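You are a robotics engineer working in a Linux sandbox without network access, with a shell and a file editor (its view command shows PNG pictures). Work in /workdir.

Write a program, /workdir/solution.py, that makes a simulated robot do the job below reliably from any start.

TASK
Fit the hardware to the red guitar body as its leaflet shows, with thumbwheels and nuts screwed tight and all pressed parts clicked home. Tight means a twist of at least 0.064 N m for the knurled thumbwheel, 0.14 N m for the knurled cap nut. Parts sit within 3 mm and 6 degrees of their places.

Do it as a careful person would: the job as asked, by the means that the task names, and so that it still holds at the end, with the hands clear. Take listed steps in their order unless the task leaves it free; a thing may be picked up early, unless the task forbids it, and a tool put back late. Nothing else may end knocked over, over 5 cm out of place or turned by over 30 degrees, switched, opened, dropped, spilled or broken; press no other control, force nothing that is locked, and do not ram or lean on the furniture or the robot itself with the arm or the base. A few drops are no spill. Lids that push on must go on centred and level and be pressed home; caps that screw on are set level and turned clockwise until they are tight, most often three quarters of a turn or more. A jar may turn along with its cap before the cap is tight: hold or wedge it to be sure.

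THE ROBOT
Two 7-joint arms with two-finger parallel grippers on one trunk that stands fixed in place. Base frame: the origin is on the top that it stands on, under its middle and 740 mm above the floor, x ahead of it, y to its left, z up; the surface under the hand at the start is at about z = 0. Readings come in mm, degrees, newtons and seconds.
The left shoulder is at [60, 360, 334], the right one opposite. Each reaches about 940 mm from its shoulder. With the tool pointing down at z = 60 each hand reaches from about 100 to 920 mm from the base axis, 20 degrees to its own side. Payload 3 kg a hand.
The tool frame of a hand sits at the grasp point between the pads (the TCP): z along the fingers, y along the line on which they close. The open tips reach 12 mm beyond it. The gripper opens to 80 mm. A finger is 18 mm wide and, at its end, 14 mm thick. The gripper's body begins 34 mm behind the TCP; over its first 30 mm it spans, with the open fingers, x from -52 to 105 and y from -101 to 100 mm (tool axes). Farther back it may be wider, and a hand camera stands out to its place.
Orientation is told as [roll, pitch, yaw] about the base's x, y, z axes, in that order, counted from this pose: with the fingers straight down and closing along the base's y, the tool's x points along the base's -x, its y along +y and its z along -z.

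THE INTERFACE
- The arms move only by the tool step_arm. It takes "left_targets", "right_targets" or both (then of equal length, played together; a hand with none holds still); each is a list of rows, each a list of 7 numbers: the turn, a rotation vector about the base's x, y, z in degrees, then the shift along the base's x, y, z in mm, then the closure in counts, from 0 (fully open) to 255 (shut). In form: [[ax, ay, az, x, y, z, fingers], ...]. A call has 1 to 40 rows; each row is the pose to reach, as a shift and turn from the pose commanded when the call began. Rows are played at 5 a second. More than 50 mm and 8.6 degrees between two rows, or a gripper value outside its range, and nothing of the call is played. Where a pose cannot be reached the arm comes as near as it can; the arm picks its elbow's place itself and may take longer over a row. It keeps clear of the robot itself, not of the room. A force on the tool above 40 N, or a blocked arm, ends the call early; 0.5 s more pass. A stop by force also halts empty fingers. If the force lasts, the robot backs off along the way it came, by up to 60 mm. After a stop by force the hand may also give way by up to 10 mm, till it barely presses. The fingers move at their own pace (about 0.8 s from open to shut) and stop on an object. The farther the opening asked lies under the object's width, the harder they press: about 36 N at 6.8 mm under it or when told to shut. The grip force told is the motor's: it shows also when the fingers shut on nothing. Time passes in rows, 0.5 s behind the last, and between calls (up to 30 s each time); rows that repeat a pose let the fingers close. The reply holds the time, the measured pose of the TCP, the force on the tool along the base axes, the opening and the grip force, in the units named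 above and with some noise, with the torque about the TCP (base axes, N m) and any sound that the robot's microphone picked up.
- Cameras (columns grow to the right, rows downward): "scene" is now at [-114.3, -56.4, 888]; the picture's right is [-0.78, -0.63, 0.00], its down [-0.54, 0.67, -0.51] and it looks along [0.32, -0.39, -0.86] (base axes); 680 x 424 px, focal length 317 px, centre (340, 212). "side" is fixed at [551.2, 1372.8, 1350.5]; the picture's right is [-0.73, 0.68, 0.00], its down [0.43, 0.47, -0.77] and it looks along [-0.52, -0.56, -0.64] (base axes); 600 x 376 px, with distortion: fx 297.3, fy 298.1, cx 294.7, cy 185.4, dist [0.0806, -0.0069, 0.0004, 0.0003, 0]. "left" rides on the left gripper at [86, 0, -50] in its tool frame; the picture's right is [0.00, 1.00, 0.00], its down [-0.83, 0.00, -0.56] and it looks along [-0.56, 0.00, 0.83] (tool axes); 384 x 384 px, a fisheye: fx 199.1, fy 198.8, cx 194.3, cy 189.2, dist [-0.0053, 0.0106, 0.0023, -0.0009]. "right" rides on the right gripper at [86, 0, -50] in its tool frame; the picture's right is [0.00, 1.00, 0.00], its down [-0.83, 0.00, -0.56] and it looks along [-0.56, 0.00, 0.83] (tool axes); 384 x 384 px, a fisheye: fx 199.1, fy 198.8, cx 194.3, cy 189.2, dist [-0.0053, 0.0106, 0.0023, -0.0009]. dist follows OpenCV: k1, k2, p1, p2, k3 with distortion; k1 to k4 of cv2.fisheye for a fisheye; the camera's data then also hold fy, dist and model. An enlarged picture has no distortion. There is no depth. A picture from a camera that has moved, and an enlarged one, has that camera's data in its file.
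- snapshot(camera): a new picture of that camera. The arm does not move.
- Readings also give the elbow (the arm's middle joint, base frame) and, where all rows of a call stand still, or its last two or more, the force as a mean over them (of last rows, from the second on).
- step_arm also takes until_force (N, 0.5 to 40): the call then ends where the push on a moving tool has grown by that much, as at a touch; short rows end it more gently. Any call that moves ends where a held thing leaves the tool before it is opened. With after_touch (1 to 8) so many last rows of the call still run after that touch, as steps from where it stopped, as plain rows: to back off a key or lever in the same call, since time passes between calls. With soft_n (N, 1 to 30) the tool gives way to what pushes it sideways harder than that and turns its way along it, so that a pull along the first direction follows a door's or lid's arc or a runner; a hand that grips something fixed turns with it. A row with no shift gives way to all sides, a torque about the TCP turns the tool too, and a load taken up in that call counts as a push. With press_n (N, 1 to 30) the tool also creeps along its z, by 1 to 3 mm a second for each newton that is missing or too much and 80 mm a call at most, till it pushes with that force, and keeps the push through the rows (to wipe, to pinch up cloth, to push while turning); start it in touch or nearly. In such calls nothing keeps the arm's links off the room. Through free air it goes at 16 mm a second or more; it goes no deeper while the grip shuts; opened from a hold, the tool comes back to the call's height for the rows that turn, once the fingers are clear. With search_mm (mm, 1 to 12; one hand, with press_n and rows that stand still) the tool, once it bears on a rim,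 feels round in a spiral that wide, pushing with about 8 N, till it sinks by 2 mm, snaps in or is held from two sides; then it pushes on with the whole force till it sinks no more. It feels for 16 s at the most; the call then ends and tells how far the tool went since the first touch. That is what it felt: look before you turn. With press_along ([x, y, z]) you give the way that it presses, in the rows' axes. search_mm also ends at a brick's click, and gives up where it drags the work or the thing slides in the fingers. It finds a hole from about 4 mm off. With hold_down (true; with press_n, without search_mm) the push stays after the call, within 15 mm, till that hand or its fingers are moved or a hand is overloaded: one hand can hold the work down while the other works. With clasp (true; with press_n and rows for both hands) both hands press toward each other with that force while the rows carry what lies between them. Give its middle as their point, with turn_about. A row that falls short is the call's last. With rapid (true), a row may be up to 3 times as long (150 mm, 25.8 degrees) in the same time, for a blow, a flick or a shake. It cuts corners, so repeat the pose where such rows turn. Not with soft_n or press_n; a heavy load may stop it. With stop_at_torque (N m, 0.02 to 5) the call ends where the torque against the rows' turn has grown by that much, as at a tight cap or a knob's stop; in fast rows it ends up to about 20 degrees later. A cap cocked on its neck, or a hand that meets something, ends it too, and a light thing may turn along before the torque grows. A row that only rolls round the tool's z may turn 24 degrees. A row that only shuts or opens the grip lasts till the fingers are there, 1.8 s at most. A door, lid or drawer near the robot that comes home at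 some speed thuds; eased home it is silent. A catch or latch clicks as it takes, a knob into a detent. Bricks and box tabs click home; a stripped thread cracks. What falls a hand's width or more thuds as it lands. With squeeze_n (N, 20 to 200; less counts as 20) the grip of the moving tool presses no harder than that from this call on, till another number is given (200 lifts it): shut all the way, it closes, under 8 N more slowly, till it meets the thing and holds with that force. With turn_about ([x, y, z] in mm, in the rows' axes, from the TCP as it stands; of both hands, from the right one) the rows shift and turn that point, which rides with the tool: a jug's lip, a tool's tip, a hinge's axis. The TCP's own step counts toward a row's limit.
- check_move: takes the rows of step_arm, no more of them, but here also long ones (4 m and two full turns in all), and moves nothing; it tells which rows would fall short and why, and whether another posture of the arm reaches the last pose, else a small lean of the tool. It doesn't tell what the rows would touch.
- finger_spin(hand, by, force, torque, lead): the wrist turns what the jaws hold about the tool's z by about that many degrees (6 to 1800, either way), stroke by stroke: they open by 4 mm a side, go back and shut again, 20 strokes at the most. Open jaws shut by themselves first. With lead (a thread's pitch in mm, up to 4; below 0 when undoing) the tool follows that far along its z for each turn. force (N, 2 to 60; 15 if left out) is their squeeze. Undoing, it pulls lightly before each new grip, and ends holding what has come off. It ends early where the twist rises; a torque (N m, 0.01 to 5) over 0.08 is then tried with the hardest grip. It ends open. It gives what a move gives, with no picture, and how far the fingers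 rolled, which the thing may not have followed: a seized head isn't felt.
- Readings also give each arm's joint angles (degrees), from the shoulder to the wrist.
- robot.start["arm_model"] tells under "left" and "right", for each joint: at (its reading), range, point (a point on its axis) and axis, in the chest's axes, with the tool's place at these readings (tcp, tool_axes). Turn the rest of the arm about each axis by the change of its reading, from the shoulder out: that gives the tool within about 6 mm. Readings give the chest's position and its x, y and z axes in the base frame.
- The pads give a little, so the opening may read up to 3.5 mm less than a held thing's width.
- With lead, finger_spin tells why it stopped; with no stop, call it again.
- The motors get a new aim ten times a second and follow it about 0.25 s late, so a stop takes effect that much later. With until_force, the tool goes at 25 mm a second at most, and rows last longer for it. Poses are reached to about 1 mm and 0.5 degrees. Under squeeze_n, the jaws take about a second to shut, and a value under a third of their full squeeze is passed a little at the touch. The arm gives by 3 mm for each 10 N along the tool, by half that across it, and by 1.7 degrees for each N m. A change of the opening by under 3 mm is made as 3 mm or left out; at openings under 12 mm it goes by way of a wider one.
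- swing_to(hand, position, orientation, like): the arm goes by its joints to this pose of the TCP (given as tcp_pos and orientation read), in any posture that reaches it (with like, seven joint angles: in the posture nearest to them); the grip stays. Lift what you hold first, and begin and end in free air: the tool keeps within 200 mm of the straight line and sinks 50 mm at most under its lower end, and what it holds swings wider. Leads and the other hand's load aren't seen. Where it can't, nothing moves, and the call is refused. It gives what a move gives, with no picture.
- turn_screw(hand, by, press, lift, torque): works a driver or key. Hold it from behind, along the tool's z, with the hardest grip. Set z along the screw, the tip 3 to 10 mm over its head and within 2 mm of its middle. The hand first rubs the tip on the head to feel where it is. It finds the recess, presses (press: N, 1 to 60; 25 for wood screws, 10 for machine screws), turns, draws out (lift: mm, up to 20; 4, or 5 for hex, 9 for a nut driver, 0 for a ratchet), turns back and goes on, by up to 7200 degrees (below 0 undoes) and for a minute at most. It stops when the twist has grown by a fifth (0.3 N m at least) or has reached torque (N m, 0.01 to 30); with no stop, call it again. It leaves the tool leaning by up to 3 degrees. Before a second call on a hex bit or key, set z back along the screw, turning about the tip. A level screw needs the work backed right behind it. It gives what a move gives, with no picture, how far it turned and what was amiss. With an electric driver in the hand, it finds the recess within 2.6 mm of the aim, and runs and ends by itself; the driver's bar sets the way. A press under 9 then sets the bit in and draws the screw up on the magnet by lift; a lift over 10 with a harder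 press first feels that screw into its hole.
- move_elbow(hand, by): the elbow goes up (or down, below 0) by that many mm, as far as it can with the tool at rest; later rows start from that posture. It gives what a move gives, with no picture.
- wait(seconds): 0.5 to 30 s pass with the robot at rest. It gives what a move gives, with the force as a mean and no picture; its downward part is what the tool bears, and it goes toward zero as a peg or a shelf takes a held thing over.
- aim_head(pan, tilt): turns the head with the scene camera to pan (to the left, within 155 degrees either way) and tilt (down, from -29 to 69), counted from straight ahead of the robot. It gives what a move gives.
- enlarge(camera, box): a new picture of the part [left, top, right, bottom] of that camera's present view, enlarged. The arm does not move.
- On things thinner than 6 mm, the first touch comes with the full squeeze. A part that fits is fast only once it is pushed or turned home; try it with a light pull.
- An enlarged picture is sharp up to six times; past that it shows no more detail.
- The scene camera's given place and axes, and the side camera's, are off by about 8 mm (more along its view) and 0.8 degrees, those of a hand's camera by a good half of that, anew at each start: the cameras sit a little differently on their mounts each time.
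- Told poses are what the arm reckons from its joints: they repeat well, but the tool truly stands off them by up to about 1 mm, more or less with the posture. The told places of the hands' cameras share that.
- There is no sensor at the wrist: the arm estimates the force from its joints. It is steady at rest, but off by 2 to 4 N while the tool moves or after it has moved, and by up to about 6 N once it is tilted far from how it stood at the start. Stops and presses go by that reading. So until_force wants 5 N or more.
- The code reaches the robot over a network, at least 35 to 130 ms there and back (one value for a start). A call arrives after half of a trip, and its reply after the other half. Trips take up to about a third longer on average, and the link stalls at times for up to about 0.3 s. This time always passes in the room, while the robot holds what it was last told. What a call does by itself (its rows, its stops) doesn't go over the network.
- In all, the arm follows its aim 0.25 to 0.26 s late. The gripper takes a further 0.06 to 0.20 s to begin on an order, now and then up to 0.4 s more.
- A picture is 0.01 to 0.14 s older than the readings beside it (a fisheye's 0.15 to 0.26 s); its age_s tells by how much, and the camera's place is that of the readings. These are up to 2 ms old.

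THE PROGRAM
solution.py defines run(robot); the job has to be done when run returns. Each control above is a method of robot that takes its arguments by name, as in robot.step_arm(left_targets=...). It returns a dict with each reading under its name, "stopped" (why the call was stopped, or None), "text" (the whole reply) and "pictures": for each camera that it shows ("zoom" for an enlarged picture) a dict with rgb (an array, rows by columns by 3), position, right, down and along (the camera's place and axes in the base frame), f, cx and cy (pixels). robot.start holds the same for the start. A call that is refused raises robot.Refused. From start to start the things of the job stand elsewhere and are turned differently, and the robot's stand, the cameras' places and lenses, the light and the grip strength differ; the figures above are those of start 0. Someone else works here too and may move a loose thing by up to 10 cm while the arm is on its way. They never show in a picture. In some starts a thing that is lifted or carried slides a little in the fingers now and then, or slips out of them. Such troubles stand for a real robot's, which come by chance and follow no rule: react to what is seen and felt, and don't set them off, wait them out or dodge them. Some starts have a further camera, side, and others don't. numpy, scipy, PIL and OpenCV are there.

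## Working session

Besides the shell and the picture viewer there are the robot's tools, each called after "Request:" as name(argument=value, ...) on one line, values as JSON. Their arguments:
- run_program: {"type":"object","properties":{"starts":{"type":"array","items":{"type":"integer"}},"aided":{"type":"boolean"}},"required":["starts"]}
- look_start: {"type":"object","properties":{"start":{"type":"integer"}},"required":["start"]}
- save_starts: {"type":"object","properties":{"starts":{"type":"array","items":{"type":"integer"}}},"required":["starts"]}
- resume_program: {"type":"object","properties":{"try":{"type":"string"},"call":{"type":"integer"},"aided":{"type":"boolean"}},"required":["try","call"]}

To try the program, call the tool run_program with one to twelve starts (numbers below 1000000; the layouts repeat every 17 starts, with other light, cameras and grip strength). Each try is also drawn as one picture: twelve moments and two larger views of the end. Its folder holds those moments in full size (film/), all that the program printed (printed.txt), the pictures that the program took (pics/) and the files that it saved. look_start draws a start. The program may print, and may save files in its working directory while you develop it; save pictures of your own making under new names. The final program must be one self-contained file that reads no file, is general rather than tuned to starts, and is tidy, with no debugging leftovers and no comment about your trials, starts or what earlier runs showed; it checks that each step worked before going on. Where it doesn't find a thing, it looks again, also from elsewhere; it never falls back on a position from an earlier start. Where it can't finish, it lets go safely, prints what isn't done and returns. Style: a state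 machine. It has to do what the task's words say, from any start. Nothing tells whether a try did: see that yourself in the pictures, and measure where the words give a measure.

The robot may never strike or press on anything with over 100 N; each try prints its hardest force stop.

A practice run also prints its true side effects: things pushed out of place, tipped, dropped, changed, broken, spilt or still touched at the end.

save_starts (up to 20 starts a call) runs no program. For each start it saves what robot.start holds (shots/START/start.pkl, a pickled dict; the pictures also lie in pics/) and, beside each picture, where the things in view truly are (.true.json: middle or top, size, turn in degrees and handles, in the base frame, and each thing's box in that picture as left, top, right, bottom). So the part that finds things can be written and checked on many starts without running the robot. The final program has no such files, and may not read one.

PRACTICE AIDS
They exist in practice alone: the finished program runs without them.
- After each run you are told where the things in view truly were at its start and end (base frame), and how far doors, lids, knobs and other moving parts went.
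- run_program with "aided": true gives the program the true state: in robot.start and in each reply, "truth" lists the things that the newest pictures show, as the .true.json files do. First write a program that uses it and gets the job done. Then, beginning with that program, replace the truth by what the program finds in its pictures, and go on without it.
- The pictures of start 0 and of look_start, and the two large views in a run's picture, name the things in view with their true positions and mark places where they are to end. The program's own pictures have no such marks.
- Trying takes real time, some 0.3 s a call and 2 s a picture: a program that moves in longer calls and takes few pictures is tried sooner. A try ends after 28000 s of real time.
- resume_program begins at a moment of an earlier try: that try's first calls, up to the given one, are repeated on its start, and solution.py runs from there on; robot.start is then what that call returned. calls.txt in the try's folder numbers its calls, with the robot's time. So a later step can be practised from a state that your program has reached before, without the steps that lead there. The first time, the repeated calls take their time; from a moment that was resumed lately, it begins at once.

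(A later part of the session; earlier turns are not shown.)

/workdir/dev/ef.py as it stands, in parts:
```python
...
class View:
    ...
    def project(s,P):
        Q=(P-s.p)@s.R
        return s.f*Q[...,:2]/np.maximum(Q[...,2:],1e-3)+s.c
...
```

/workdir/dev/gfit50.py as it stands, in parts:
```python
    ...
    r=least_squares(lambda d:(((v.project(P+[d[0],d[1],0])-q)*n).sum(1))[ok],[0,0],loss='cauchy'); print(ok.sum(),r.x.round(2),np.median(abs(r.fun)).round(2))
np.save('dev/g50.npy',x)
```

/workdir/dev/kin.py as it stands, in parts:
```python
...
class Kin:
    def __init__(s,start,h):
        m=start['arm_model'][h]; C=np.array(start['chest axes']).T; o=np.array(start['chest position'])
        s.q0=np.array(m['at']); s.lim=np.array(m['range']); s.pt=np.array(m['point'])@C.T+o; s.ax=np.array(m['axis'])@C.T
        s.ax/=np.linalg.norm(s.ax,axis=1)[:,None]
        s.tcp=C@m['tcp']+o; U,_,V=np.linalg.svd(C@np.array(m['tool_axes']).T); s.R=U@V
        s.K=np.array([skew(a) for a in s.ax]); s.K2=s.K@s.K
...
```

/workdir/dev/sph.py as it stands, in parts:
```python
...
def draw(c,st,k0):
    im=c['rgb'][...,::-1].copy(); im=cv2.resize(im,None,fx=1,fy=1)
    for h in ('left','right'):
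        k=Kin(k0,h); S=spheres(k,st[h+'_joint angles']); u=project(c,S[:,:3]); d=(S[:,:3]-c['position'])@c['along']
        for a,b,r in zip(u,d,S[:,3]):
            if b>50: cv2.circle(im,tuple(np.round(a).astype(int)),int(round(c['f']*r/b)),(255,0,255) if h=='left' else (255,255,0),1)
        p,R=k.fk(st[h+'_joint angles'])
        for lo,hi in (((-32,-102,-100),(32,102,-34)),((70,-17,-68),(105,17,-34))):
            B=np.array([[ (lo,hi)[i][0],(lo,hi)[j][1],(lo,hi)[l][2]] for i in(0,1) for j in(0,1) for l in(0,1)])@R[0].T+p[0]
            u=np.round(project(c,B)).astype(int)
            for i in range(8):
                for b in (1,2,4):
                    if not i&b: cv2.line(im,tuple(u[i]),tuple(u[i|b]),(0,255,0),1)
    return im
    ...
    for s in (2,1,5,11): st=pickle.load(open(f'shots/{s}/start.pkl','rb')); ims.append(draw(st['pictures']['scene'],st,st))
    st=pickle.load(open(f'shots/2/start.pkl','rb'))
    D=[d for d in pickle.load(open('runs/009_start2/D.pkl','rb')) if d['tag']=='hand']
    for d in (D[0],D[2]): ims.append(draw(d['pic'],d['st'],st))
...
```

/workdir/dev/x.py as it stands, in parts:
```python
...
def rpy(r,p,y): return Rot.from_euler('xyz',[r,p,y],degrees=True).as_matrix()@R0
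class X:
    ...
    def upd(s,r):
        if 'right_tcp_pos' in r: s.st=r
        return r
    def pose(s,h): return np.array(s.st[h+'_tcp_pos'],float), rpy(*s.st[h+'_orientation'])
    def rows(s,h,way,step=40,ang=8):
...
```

View /workdir/pics/a.png

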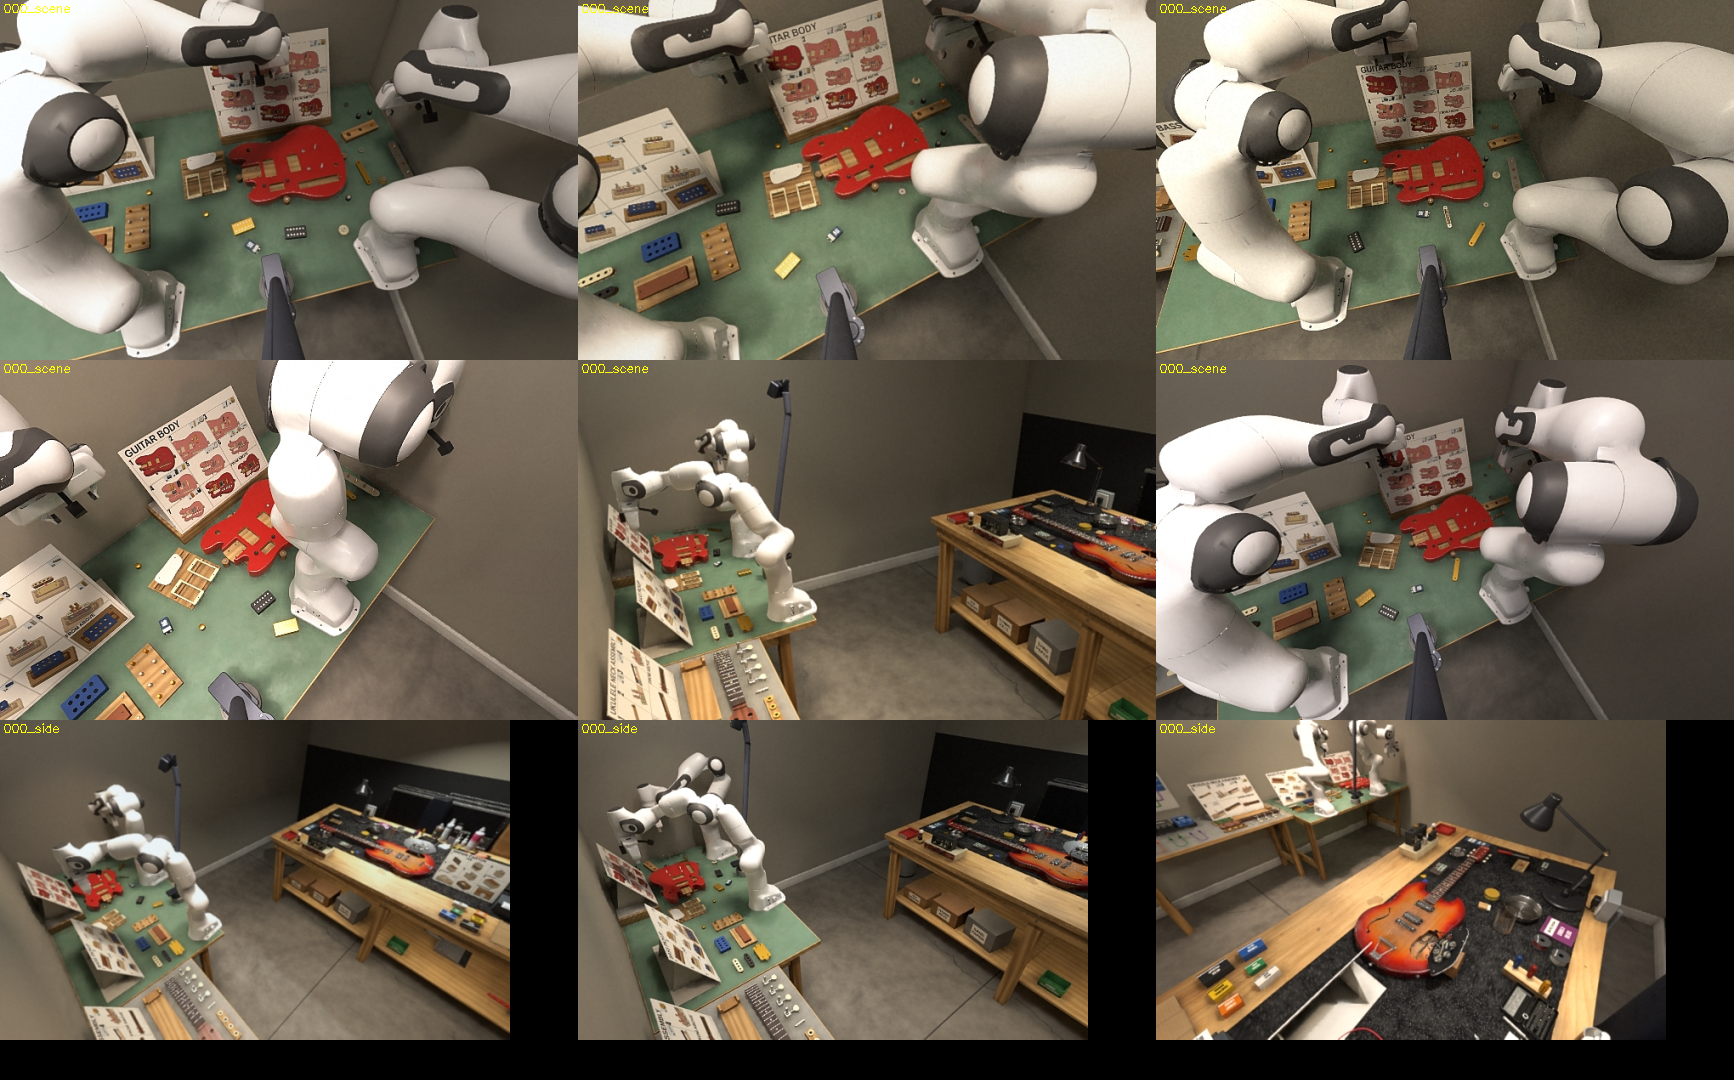

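```bash
mkdir -p /workdir/src; cd /workdir; cat > src/00_head.py <<'E'
"""Fits the hardware to the red guitar body in the order of its leaflet.

Lengths are in mm and angles in degrees. Poses are 4 x 4 matrices in the robot's base frame.
"""
import itertools
from dataclasses import dataclass, field

import cv2
import numpy as np
from scipy.optimize import least_squares
from scipy.spatial.transform import Rotation

UP = np.array([0.0, 0.0, 1.0])
FINGERS_DOWN = np.diag([-1.0, 1.0, -1.0, 1.0])


class Setback(Exception):
    """A step did not work; the state machine decides how to go on."""


def pose(x=0.0, y=0.0, z=0.0, yaw=0.0, pitch=0.0, roll=0.0):
    T = np.eye(4)
    T[:3, :3] = Rotation.from_euler("xyz", [roll, pitch, yaw], degrees=True).as_matrix()
    T[:3, 3] = x, y, z
    return T


def twist(v):
    """The pose given by a shift and a rotation vector."""
    T = np.eye(4)
    T[:3, :3] = cv2.Rodrigues(np.radians(np.asarray(v[3:], float)))[0]
    T[:3, 3] = v[:3]
    return T


def inverse(T):
    return np.linalg.inv(T)


def carry(T, points):
    """Points of a frame, seen from outside it; T may be a stack of poses."""
    return points @ np.swapaxes(T[..., :3, :3], -1, -2) + (T[..., None, :3, 3] if T.ndim > 2 else T[:3, 3])


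def raised(T, height):
    return pose(z=height) @ T


def heading(T):
    return np.degrees(np.arctan2(T[1, 0], T[0, 0]))


def lean(T):
    return np.degrees(np.arccos(np.clip(T[2, 2], -1, 1)))


def turn_between(A, B):
    return Rotation.from_matrix(B[:3, :3] @ A[:3, :3].T).as_rotvec(degrees=True)


def apart(A, B):
    return np.linalg.norm(A[:2, 3] - B[:2, 3])


def unit(v):
    return v / np.maximum(np.linalg.norm(v, axis=-1, keepdims=True), 1e-9)


def dot(a, b):
    return (a * b).sum(-1)
E
cat > src/10_kin.py <<'E'


# ---------------------------------------------------------------------------------- kinematics

class Kinematics:
    """One arm as a chain of links; joint angles are given as the robot reads them."""

    LINKS = ((0, 0, 0), (0, 0, -90), (0, 316, 90), (82.5, 0, 90), (-82.5, 384, -90), (0, 0, 90), (88, 0, 90))
    TOOL = pose(z=207, yaw=TOOLYAW)
    SIGNS = {"right": (1, 1, 1, -1, 1, -1, 1), "left": (-1, 1, -1, -1, -1, -1, -1)}
    OFFSETS = {"right": (0, 0, 0, 0, 0, 180, 45), "left": (0, 0, 0, 0, 0, 180, 45)}
    # Balls that cover the arm: link, centre in that link's frame, radius.
    BALLS = np.array(BALLLIST, float)

    def __init__(self, start, side):
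        model = start["arm_model"][side]
        chest = np.eye(4)
        chest[:3, :3], chest[:3, 3] = np.transpose(start["chest axes"]), start["chest position"]
        self.shoulder = chest @ pose(*model["point"][0])
        self.low, self.high = np.transpose(model["range"])
        self.sign, self.offset = np.array(self.SIGNS[side]), np.array(self.OFFSETS[side])
        self.links = [pose(roll=roll) @ pose(x=a, z=d) for a, d, roll in self.LINKS]

    def frames(self, q):
        """The frames of the foot, the seven links and the tool for each row of joint angles."""
        angle = np.radians(np.atleast_2d(q) * self.sign + self.offset)
        turns = np.tile(np.eye(4), (*angle.shape, 1, 1))
        turns[..., 0, 0] = turns[..., 1, 1] = np.cos(angle)
        turns[..., 1, 0], turns[..., 0, 1] = np.sin(angle), -np.sin(angle)
        chain = [np.tile(self.shoulder, (len(angle), 1, 1))]
        for joint, link in enumerate(self.links):
            chain.append(chain[-1] @ link @ turns[:, joint])
        return np.stack(chain + [chain[-1] @ self.TOOL], 1)

    def balls(self, frames):
        T = frames[:, self.BALLS[:, 0].astype(int)]
        return np.einsum("nkij,kj->nki", T[..., :3, :3], self.BALLS[:, 1:4]) + T[..., :3, 3]

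    def room_to_limits(self, q):
        return np.minimum(q - self.low, self.high - q).min(-1)

    def postures(self, T, step=2.0):
        """All postures that reach a tool pose, sampled along the last joint."""
        flange = inverse(self.shoulder) @ T @ inverse(self.TOOL)
        x7, y7, z7, origin = flange[:3].T
        last = np.arange(self.low[6], self.high[6], step)
        a7 = np.radians(np.tile(last, 4) * self.sign[6] + self.offset[6])[:, None]
        wrist_way, shoulder_way = np.repeat([[1, 1, -1, -1], [1, -1, 1, -1]], len(last), 1)
        x6, z6 = np.cos(a7) * x7 - np.sin(a7) * y7, np.sin(a7) * x7 + np.cos(a7) * y7
        back = 88 * x6 - origin
        upper, fore = np.hypot(316, 82.5), np.hypot(384, 82.5)
        with np.errstate(invalid="ignore"):
            inner = np.arccos((upper ** 2 + fore ** 2 - dot(back, back)) / (2 * upper * fore))
            a4 = inner - np.pi - np.arctan(82.5 / 316) - np.arctan(82.5 / 384)
            c, s = np.cos(a4)[:, None], np.sin(a4)[:, None]
            across, along = 82.5 - 82.5 * c - 316 * s, 82.5 * s - 316 * c - 384
            u, v = dot(back, x6), -back @ z7
            a6 = np.arctan2(u, v) + wrist_way * np.arccos(along[:, 0] / np.hypot(u, v))
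            z5 = np.sin(a6)[:, None] * x6 - np.cos(a6)[:, None] * z7
            x5 = np.cos(a6)[:, None] * x6 + np.sin(a6)[:, None] * z7
            x4 = (back - along * z5) / across
            a5 = np.arctan2(-dot(x5, np.cross(x4, z5)), dot(x5, x4))
            x3, z3 = c * x4 - s * z5, s * x4 + c * z5
            a2 = shoulder_way * np.arccos(np.clip(z3[:, 2], -1, 1))
            a1 = np.arctan2(shoulder_way * z3[:, 1], shoulder_way * z3[:, 0])
            x2 = np.c_[np.cos(a1) * np.cos(a2), np.sin(a1) * np.cos(a2), -np.sin(a2)]
            a3 = np.arctan2(x3[:, 1] * np.cos(a1) - x3[:, 0] * np.sin(a1), dot(x3, x2))
            q = (np.degrees(np.c_[a1, a2, a3, a4, a5, a6, a7]) - self.offset) * self.sign
            middle = (self.low + self.high) / 2
            q = (q - middle + 180) % 360 - 180 + middle
            return q[self.room_to_limits(q) > 2]

    def follow(self, q, T, rounds=6):
        """The postures that the arm comes to when it moves its tool to T by the least joint travel."""
        q = np.array(q, float)
        for _ in range(rounds):
            frames = self.frames(q)
            tool, axes = frames[:, -1], frames[:, 1:8, :3, 2] * self.sign[:, None]
            miss = np.c_[(T[:3, 3] - tool[:, :3, 3]) / 200,
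                         Rotation.from_matrix(T[:3, :3] @ np.swapaxes(tool[:, :3, :3], 1, 2)).as_rotvec()]
            J = np.concatenate([np.cross(axes, tool[:, None, :3, 3] - frames[:, 1:8, :3, 3]) / 200, axes], 2)
            step = (J @ np.linalg.solve(np.swapaxes(J, 1, 2) @ J + 1e-4 * np.eye(6), miss[..., None]))[..., 0]
            q += np.degrees(step * np.minimum(1, 0.2 / np.abs(step).max(1, keepdims=True).clip(1e-9)))
        return q, np.linalg.norm(miss, axis=1) * 200 < 1
E
cat > dev/t_kin.py <<'E'
import pickle,sys,numpy as np
sys.path.insert(0,'dev')
src=open('src/00_head.py').read()+open('src/10_kin.py').read().replace('TOOLYAW','-45').replace('BALLLIST','[[0,0,0,0,1]]')
exec(src)
from kin import Kin
from x import rpy
from sph import LINKS
st=pickle.load(open('shots/0/start.pkl','rb'))
for h in('right','left'):
    k=Kinematics(st,h); q=np.array(st[h+'_joint angles'])
    F=k.frames(q)[0]; m=st['arm_model'][h]
    print(h,[round(float(F[j+1,:3,2]@m['axis'][j]*k.sign[j]),2) for j in range(7)])
    print(F[-1,:3,3].round(1),st[h+'_tcp_pos'],(F[-1,:3,:3].T@rpy(*st[h+'_orientation'])).round(2).tolist())
E
python3 dev/t_kin.py
```

```text
right [1.0, 1.0, 1.0, 1.0, 1.0, 1.0, 1.0]
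[  69.6 -779.2  321.1] [69.1, -779.3, 321.7] [[-1.0, 0.0, 0.0], [-0.0, -1.0, 0.0], [0.0, 0.0, 1.0]]
left [1.0, 1.0, 1.0, 1.0, 1.0, 1.0, 1.0]
[480.5 -65.2 362.6] [480.6, -64.4, 362.5] [[-1.0, -0.0, -0.0], [0.0, -1.0, -0.0], [-0.0, -0.0, 1.0]]
```

```bash
cd /workdir; cat runs/012_start2/calls.txt | head -8; cat > dev/t_kin.py <<'E'
import pickle,sys,numpy as np,time
np.set_printoptions(suppress=True,linewidth=200)
sys.path.insert(0,'dev')
src=open('src/00_head.py').read()+open('src/10_kin.py').read().replace('TOOLYAW','135').replace('BALLLIST','[[0,0,0,0,1]]')
exec(src)
from x import rpy
from sph import LINKS
st=pickle.load(open('shots/2/start.pkl','rb'))
k=Kinematics(st,'right'); F=k.frames(np.zeros(7))[0]
print([(j,*carry(inverse(F[j]),np.array([x+60,y-360,z])).round().astype(int).tolist(),r) for j,x,y,z,r in LINKS])
D=pickle.load(open('runs/009_start2/D.pkl','rb'))
for d in D[:27]:
    s=d['st']; T=np.eye(4); T[:3,:3]=rpy(*s['right_orientation']); T[:3,3]=s['right_tcp_pos']
    p=d['pic']; C=np.eye(4); C[:3]=np.transpose([p['right'],p['down'],p['along'],p['position']])
    M=np.eye(4); M[:3]=np.transpose([[0,1,0],[-.8269,0,-.5623],[-.5623,0,.8269],[86.2,0,-50.85]])
    Fk=k.frames(s['right_joint angles'])[0,-1]
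    print(T[:3,3],s['right_orientation'],'cam-tcp',(C[:3,3]-(T@M)[:3,3]).round(2),turn_between(T@M,C).round(2),'fk-tcp',(Fk[:3,3]-T[:3,3]).round(1),turn_between(T,Fk).round(2))
t=time.time(); Q=k.postures(T); print(len(Q),time.time()-t, abs(k.frames(Q)[:,-1]-T).max())
k=Kinematics(st,'left'); T=pose(400,200,100,yaw=20)@FINGERS_DOWN; Q=k.postures(T); print(len(Q), abs(k.frames(Q)[:,-1]-T).max())
q,ok=k.follow(Q,raised(T,-80)); print(ok.mean())
E
python3 dev/t_kin.py
```

```text
1 4.0 s step_arm
2 6.2 s swing_to
3 7.0 s step_arm
4 14.8 s step_arm
5 15.7 s step_arm
6 18.7 s step_arm
7 19.5 s step_arm
8 27.4 s step_arm
[(0, 0, 0, -284, 85), (0, -70, 0, -284, 85), (0, 0, 0, -214, 70), (1, 0, 0, -164, 60), (1, 0, -20, -104, 60), (1, 0, -55, -44, 60), (1, 0, -72, 0, 62), (2, 0, 0, 72, 62), (2, 0, 0, 0, 60), (2, 0, -51, 50, 60), (2, 0, -106, 20, 60), (2, 0, -166, 0, 60), (3, 0, 0, -90, 60), (3, 40, 25, -45, 60), (3, 82, 55, 0, 62), (4, 0, 0, 55, 62), (4, 0, 0, 0, 60), (4, -42, 45, 25, 60), (4, -82, 90, 0, 60), (5, 0, 0, -234, 58), (5, 0, 30, -184, 50), (5, 0, 75, -134, 35), (5, 0, 85, -79, 38), (5, 0, 80, 0, 55), (5, 0, 35, 0, 52), (6, 0, 0, 5, 52), (6, 44, 14, 0, 52), (6, 88, 39, 0, 50), (6, 88, -11, 0, 50), (7, 0, 0, 76, 46)]
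[ 406.1 -129.8  329.7] [0.0, 0.0, 0.0] cam-tcp [ 0.3  -0.1  -0.05] [ 0.16 -0.01 -0.07] fk-tcp [0.  0.3 0.4] [ 0.04 -0.05 -0.04]
[ 373.3 -142.1  300.2] [0.1, 0.1, 60.0] cam-tcp [-0.02 -0.28 -0.1 ] [ 0.14 -0.06  0.02] fk-tcp [-0.2 -0.1 -0.3] [-0.    0.02  0.03]
[ 387.5 -142.   279.9] [0.1, -0.1, 119.7] cam-tcp [ 0.17 -0.19 -0.1 ] [ 0.06  0.01 -0.02] fk-tcp [-0.5 -0.4 -0.5] [-0.09  0.09  0.01]
[ 372.3 -118.6  300.4] [-0.1, -0.3, -59.7] cam-tcp [ 0.05 -0.1   0.1 ] [0.12 0.03 0.  ] fk-tcp [ 0.1  0.3 -0. ] [ 0.04  0.01 -0.01]
[ 387.1 -118.   279.7] [-0.2, 0.2, -120.0] cam-tcp [-0.06 -0.01  0.05] [ 0.12 -0.02 -0.07] fk-tcp [ 0.1 -0.8  0.1] [-0.06 -0.1  -0.09]
[395.9 -19.4 170.1] [0.2, 0.1, -0.1] cam-tcp [ 0.11 -0.07 -0.  ] [ 0.12  0.02 -0.01] fk-tcp [-0.2  0.5  0.2] [ 0.06  0.05 -0.01]
[377.6 -34.3 159.7] [0.1, -0.2, 80.1] cam-tcp [-0.04  0.21 -0.05] [ 0.18 -0.02 -0.02] fk-tcp [-0.1  0.2  0.1] [ 0.1  -0.02  0.02]
[378.   -5.9 160.1] [0.1, 0.1, -80.1] cam-tcp [ 0.09 -0.11 -0.  ] [ 0.1  -0.   -0.01] fk-tcp [-0.1 -0.   0.1] [ 0.   -0.02 -0.  ]
[ 377.1 -116.2  160. ] [0.1, 0.0, -80.1] cam-tcp [-0.19 -0.1   0.05] [ 0.18  0.04 -0.  ] fk-tcp [-0.4  0.7  0. ] [0.   0.01 0.2 ]
[ 396.1 -130.   169.7] [-0.1, 0.1, 0.1] cam-tcp [-0.19 -0.04 -0.  ] [ 0.11  0.02 -0.02] fk-tcp [-0.7  0.1 -0.5] [-0.02  0.09  0.06]
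[ 377.6 -143.9  160.3] [0.0, -0.1, 80.1] cam-tcp [0.04 0.1  0.  ] [ 0.14 -0.03 -0.06] fk-tcp [-0.1  0.2  0.1] [ 0.02 -0.05 -0.09]
[ 377.9 -243.3  160.3] [0.0, -0.1, 80.1] cam-tcp [-0.36 -0.1  -0.1 ] [ 0.16 -0.03 -0.06] fk-tcp [-0.8 -0.2 -0.6] [0.01 0.04 0.  ]
[ 396.3 -230.8  169.8] [-0.3, 0.2, -0.1] cam-tcp [-0.08  0.38  0.15] [ 0.15  0.03 -0.07] fk-tcp [-0.8 -0.1 -0.6] [ 0.04  0.12 -0.13]
[ 377.4 -215.9  159.9] [0.0, 0.1, -80.0] cam-tcp [-0.15  0.1   0.3 ] [ 0.18 -0.03 -0.01] fk-tcp [-0.5  0.3 -0.3] [0.08 0.   0.09]
[ 307.8 -252.5  160.1] [0.3, 0.0, -60.1] cam-tcp [-0.1  -0.09 -0.15] [ 0.16 -0.01 -0.02] fk-tcp [-0.5 -0.2 -0.2] [0.   0.01 0.04]
[ 361.  -149.8  160. ] [-0.3, -0.1, -0.1] cam-tcp [-0.31 -0.02 -0.1 ] [ 0.16  0.01 -0.03] fk-tcp [-0.6 -0.2 -0.3] [ 0.03  0.05 -0.03]
[322.9 -27.3 160.1] [0.0, -0.1, 59.9] cam-tcp [ 0.27  0.05 -0.3 ] [0.09 0.   0.02] fk-tcp [-0.1 -0.3 -0.4] [-0.05 -0.01  0.08]
[466.3   9.5 159.4] [0.1, 0.1, 0.3] cam-tcp [ 0.01 -0.06 -0.1 ] [ 0.12  0.01 -0.  ] fk-tcp [-0.4 -0.4 -0.7] [-0.06  0.04 -0.01]
[ 331.1 -215.1  100.5] [0.0, 0.1, -0.1] cam-tcp [ 0.01  0.05 -0.  ] [ 0.12 -0.02 -0.01] fk-tcp [-0.5 -0.1 -0.3] [-0.05 -0.    0.07]
[ 331.1 -215.1  100.5] [0.0, 0.1, -0.1] cam-tcp [ 0.01  0.05 -0.1 ] [ 0.13 -0.01 -0.01] fk-tcp [-0.5 -0.1 -0.3] [-0.05 -0.    0.07]
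[ 331.1 -215.1  100.5] [0.0, 0.1, -0.1] cam-tcp [ 0.01  0.05 -0.  ] [ 0.12 -0.02 -0.01] fk-tcp [-0.5 -0.1 -0.3] [-0.05 -0.    0.07]
[265.9 -79.7 100. ] [0.0, 0.1, -0.1] cam-tcp [ 0.01 -0.05 -0.2 ] [ 0.12 -0.   -0.02] fk-tcp [-0.6 -0.1 -0.5] [-0.06  0.01  0.05]
[265.9 -79.7 100. ] [0.0, 0.1, -0.1] cam-tcp [ 0.01 -0.05 -0.2 ] [ 0.11 -0.01 -0.02] fk-tcp [-0.6 -0.1 -0.5] [-0.06  0.01  0.05]
[ 399.7 -300.7  249.8] [0.1, -0.3, 0.0] cam-tcp [0.07 0.09 0.  ] [ 0.12 -0.04 -0.07] fk-tcp [-0.6  0.3 -0.5] [-0.01  0.07  0.09]
[ 379.9 -129.4  330.6] [-0.1, 0.1, 0.1] cam-tcp [ 0.11 -0.24 -0.2 ] [ 0.16  0.02 -0.01] fk-tcp [-0.3 -0.2 -0.6] [0.03 0.06 0.04]
[380.3 100.2 329.2] [0.1, -0.1, -29.8] cam-tcp [ 0.02 -0.11  0.1 ] [ 0.14 -0.02  0.01] fk-tcp [-0.  -0.1  0.1] [ 0.07 -0.02 -0.01]
[ 379.7 -299.4  330.4] [-0.1, 0.3, -0.1] cam-tcp [   3.53  494.46 -200.6 ] [ 0.23 -0.3   0.06] fk-tcp [-0.4 -0.  -0.1] [-0.07  0.    0.02]
104 0.0007390975952148438 7.389644451905042e-13
104 2.9558577807620168e-12
1.0
```

```bash
cd /workdir; python3 - <<'E'
import pickle,sys
sys.path.insert(0,'dev')
from ef import *
D=[View(d['pic'],np.load('dev/g50.npy')[:6]) for d in pickle.load(open('runs/009_start2/D.pkl','rb')) if d['tag']=='g'][:5]
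xs=np.arange(-190,190,.5); ys=np.arange(-220,260,.5); X,Y=np.meshgrid(xs,ys,indexing='ij')
P=np.dstack([X+380.05,Y-146.65,0*X+47])
ms=[];ims=[]
for v in D:
    u=v.project(P).astype(np.float32); o=cv2.remap(v.rgb,u[...,0],u[...,1],cv2.INTER_LINEAR).astype(np.float32)
    ok=((u>0)&(u<383)).all(2); r=(o@np.float32([1,-2,1]))
    ms.append(np.where(ok,(r>8),np.nan)); ims.append(np.where(ok[...,None],o,np.nan))
m=np.nanmean(ms,0)>.7; im=np.nanmedian(ims,0)
m=cv2.morphologyEx(m.astype(np.uint8),cv2.MORPH_CLOSE,np.ones((5,5)))
c=max(cv2.findContours(m,cv2.RETR_EXTERNAL,cv2.CHAIN_APPROX_NONE)[0],key=len)
a=cv2.approxPolyDP(c,3,True)[:,0]
print([(int(round(xs[j])),int(round(ys[i]))) for i,j in a],len(a))
im=np.nan_to_num(im).astype(np.uint8)[...,::-1].copy(); cv2.polylines(im,[a],True,(0,255,255),1)
for x in range(-180,190,20): cv2.putText(im,str(x),(0,int((x+190)*2)+4),0,.35,(255,255,0))
for y in range(-200,260,40): cv2.putText(im,str(y),(int((y+220)*2)-10,10),0,.35,(255,255,0))
cv2.imwrite('pics/a.png',im)
E
```

```text
[(-122, -150), (-94, -163), (-52, -174), (-8, -179), (48, -176), (72, -170), (106, -156), (120, -145), (141, -120), (151, -88), (150, -56), (138, -20), (112, 24), (106, 49), (106, 77), (118, 112), (123, 145), (124, 164), (113, 198), (99, 219), (83, 226), (72, 224), (67, 218), (59, 202), (56, 176), (46, 164), (41, 165), (36, 178), (28, 183), (26, 128), (22, 122), (-24, 122), (-28, 184), (-36, 176), (-43, 152), (-52, 147), (-60, 150), (-76, 171), (-88, 180), (-100, 178), (-114, 162), (-120, 144), (-121, 116), (-118, 92), (-111, 62), (-112, 36), (-120, 10), (-144, -34), (-152, -74), (-150, -96), (-145, -115), (-132, -140)] 52
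```

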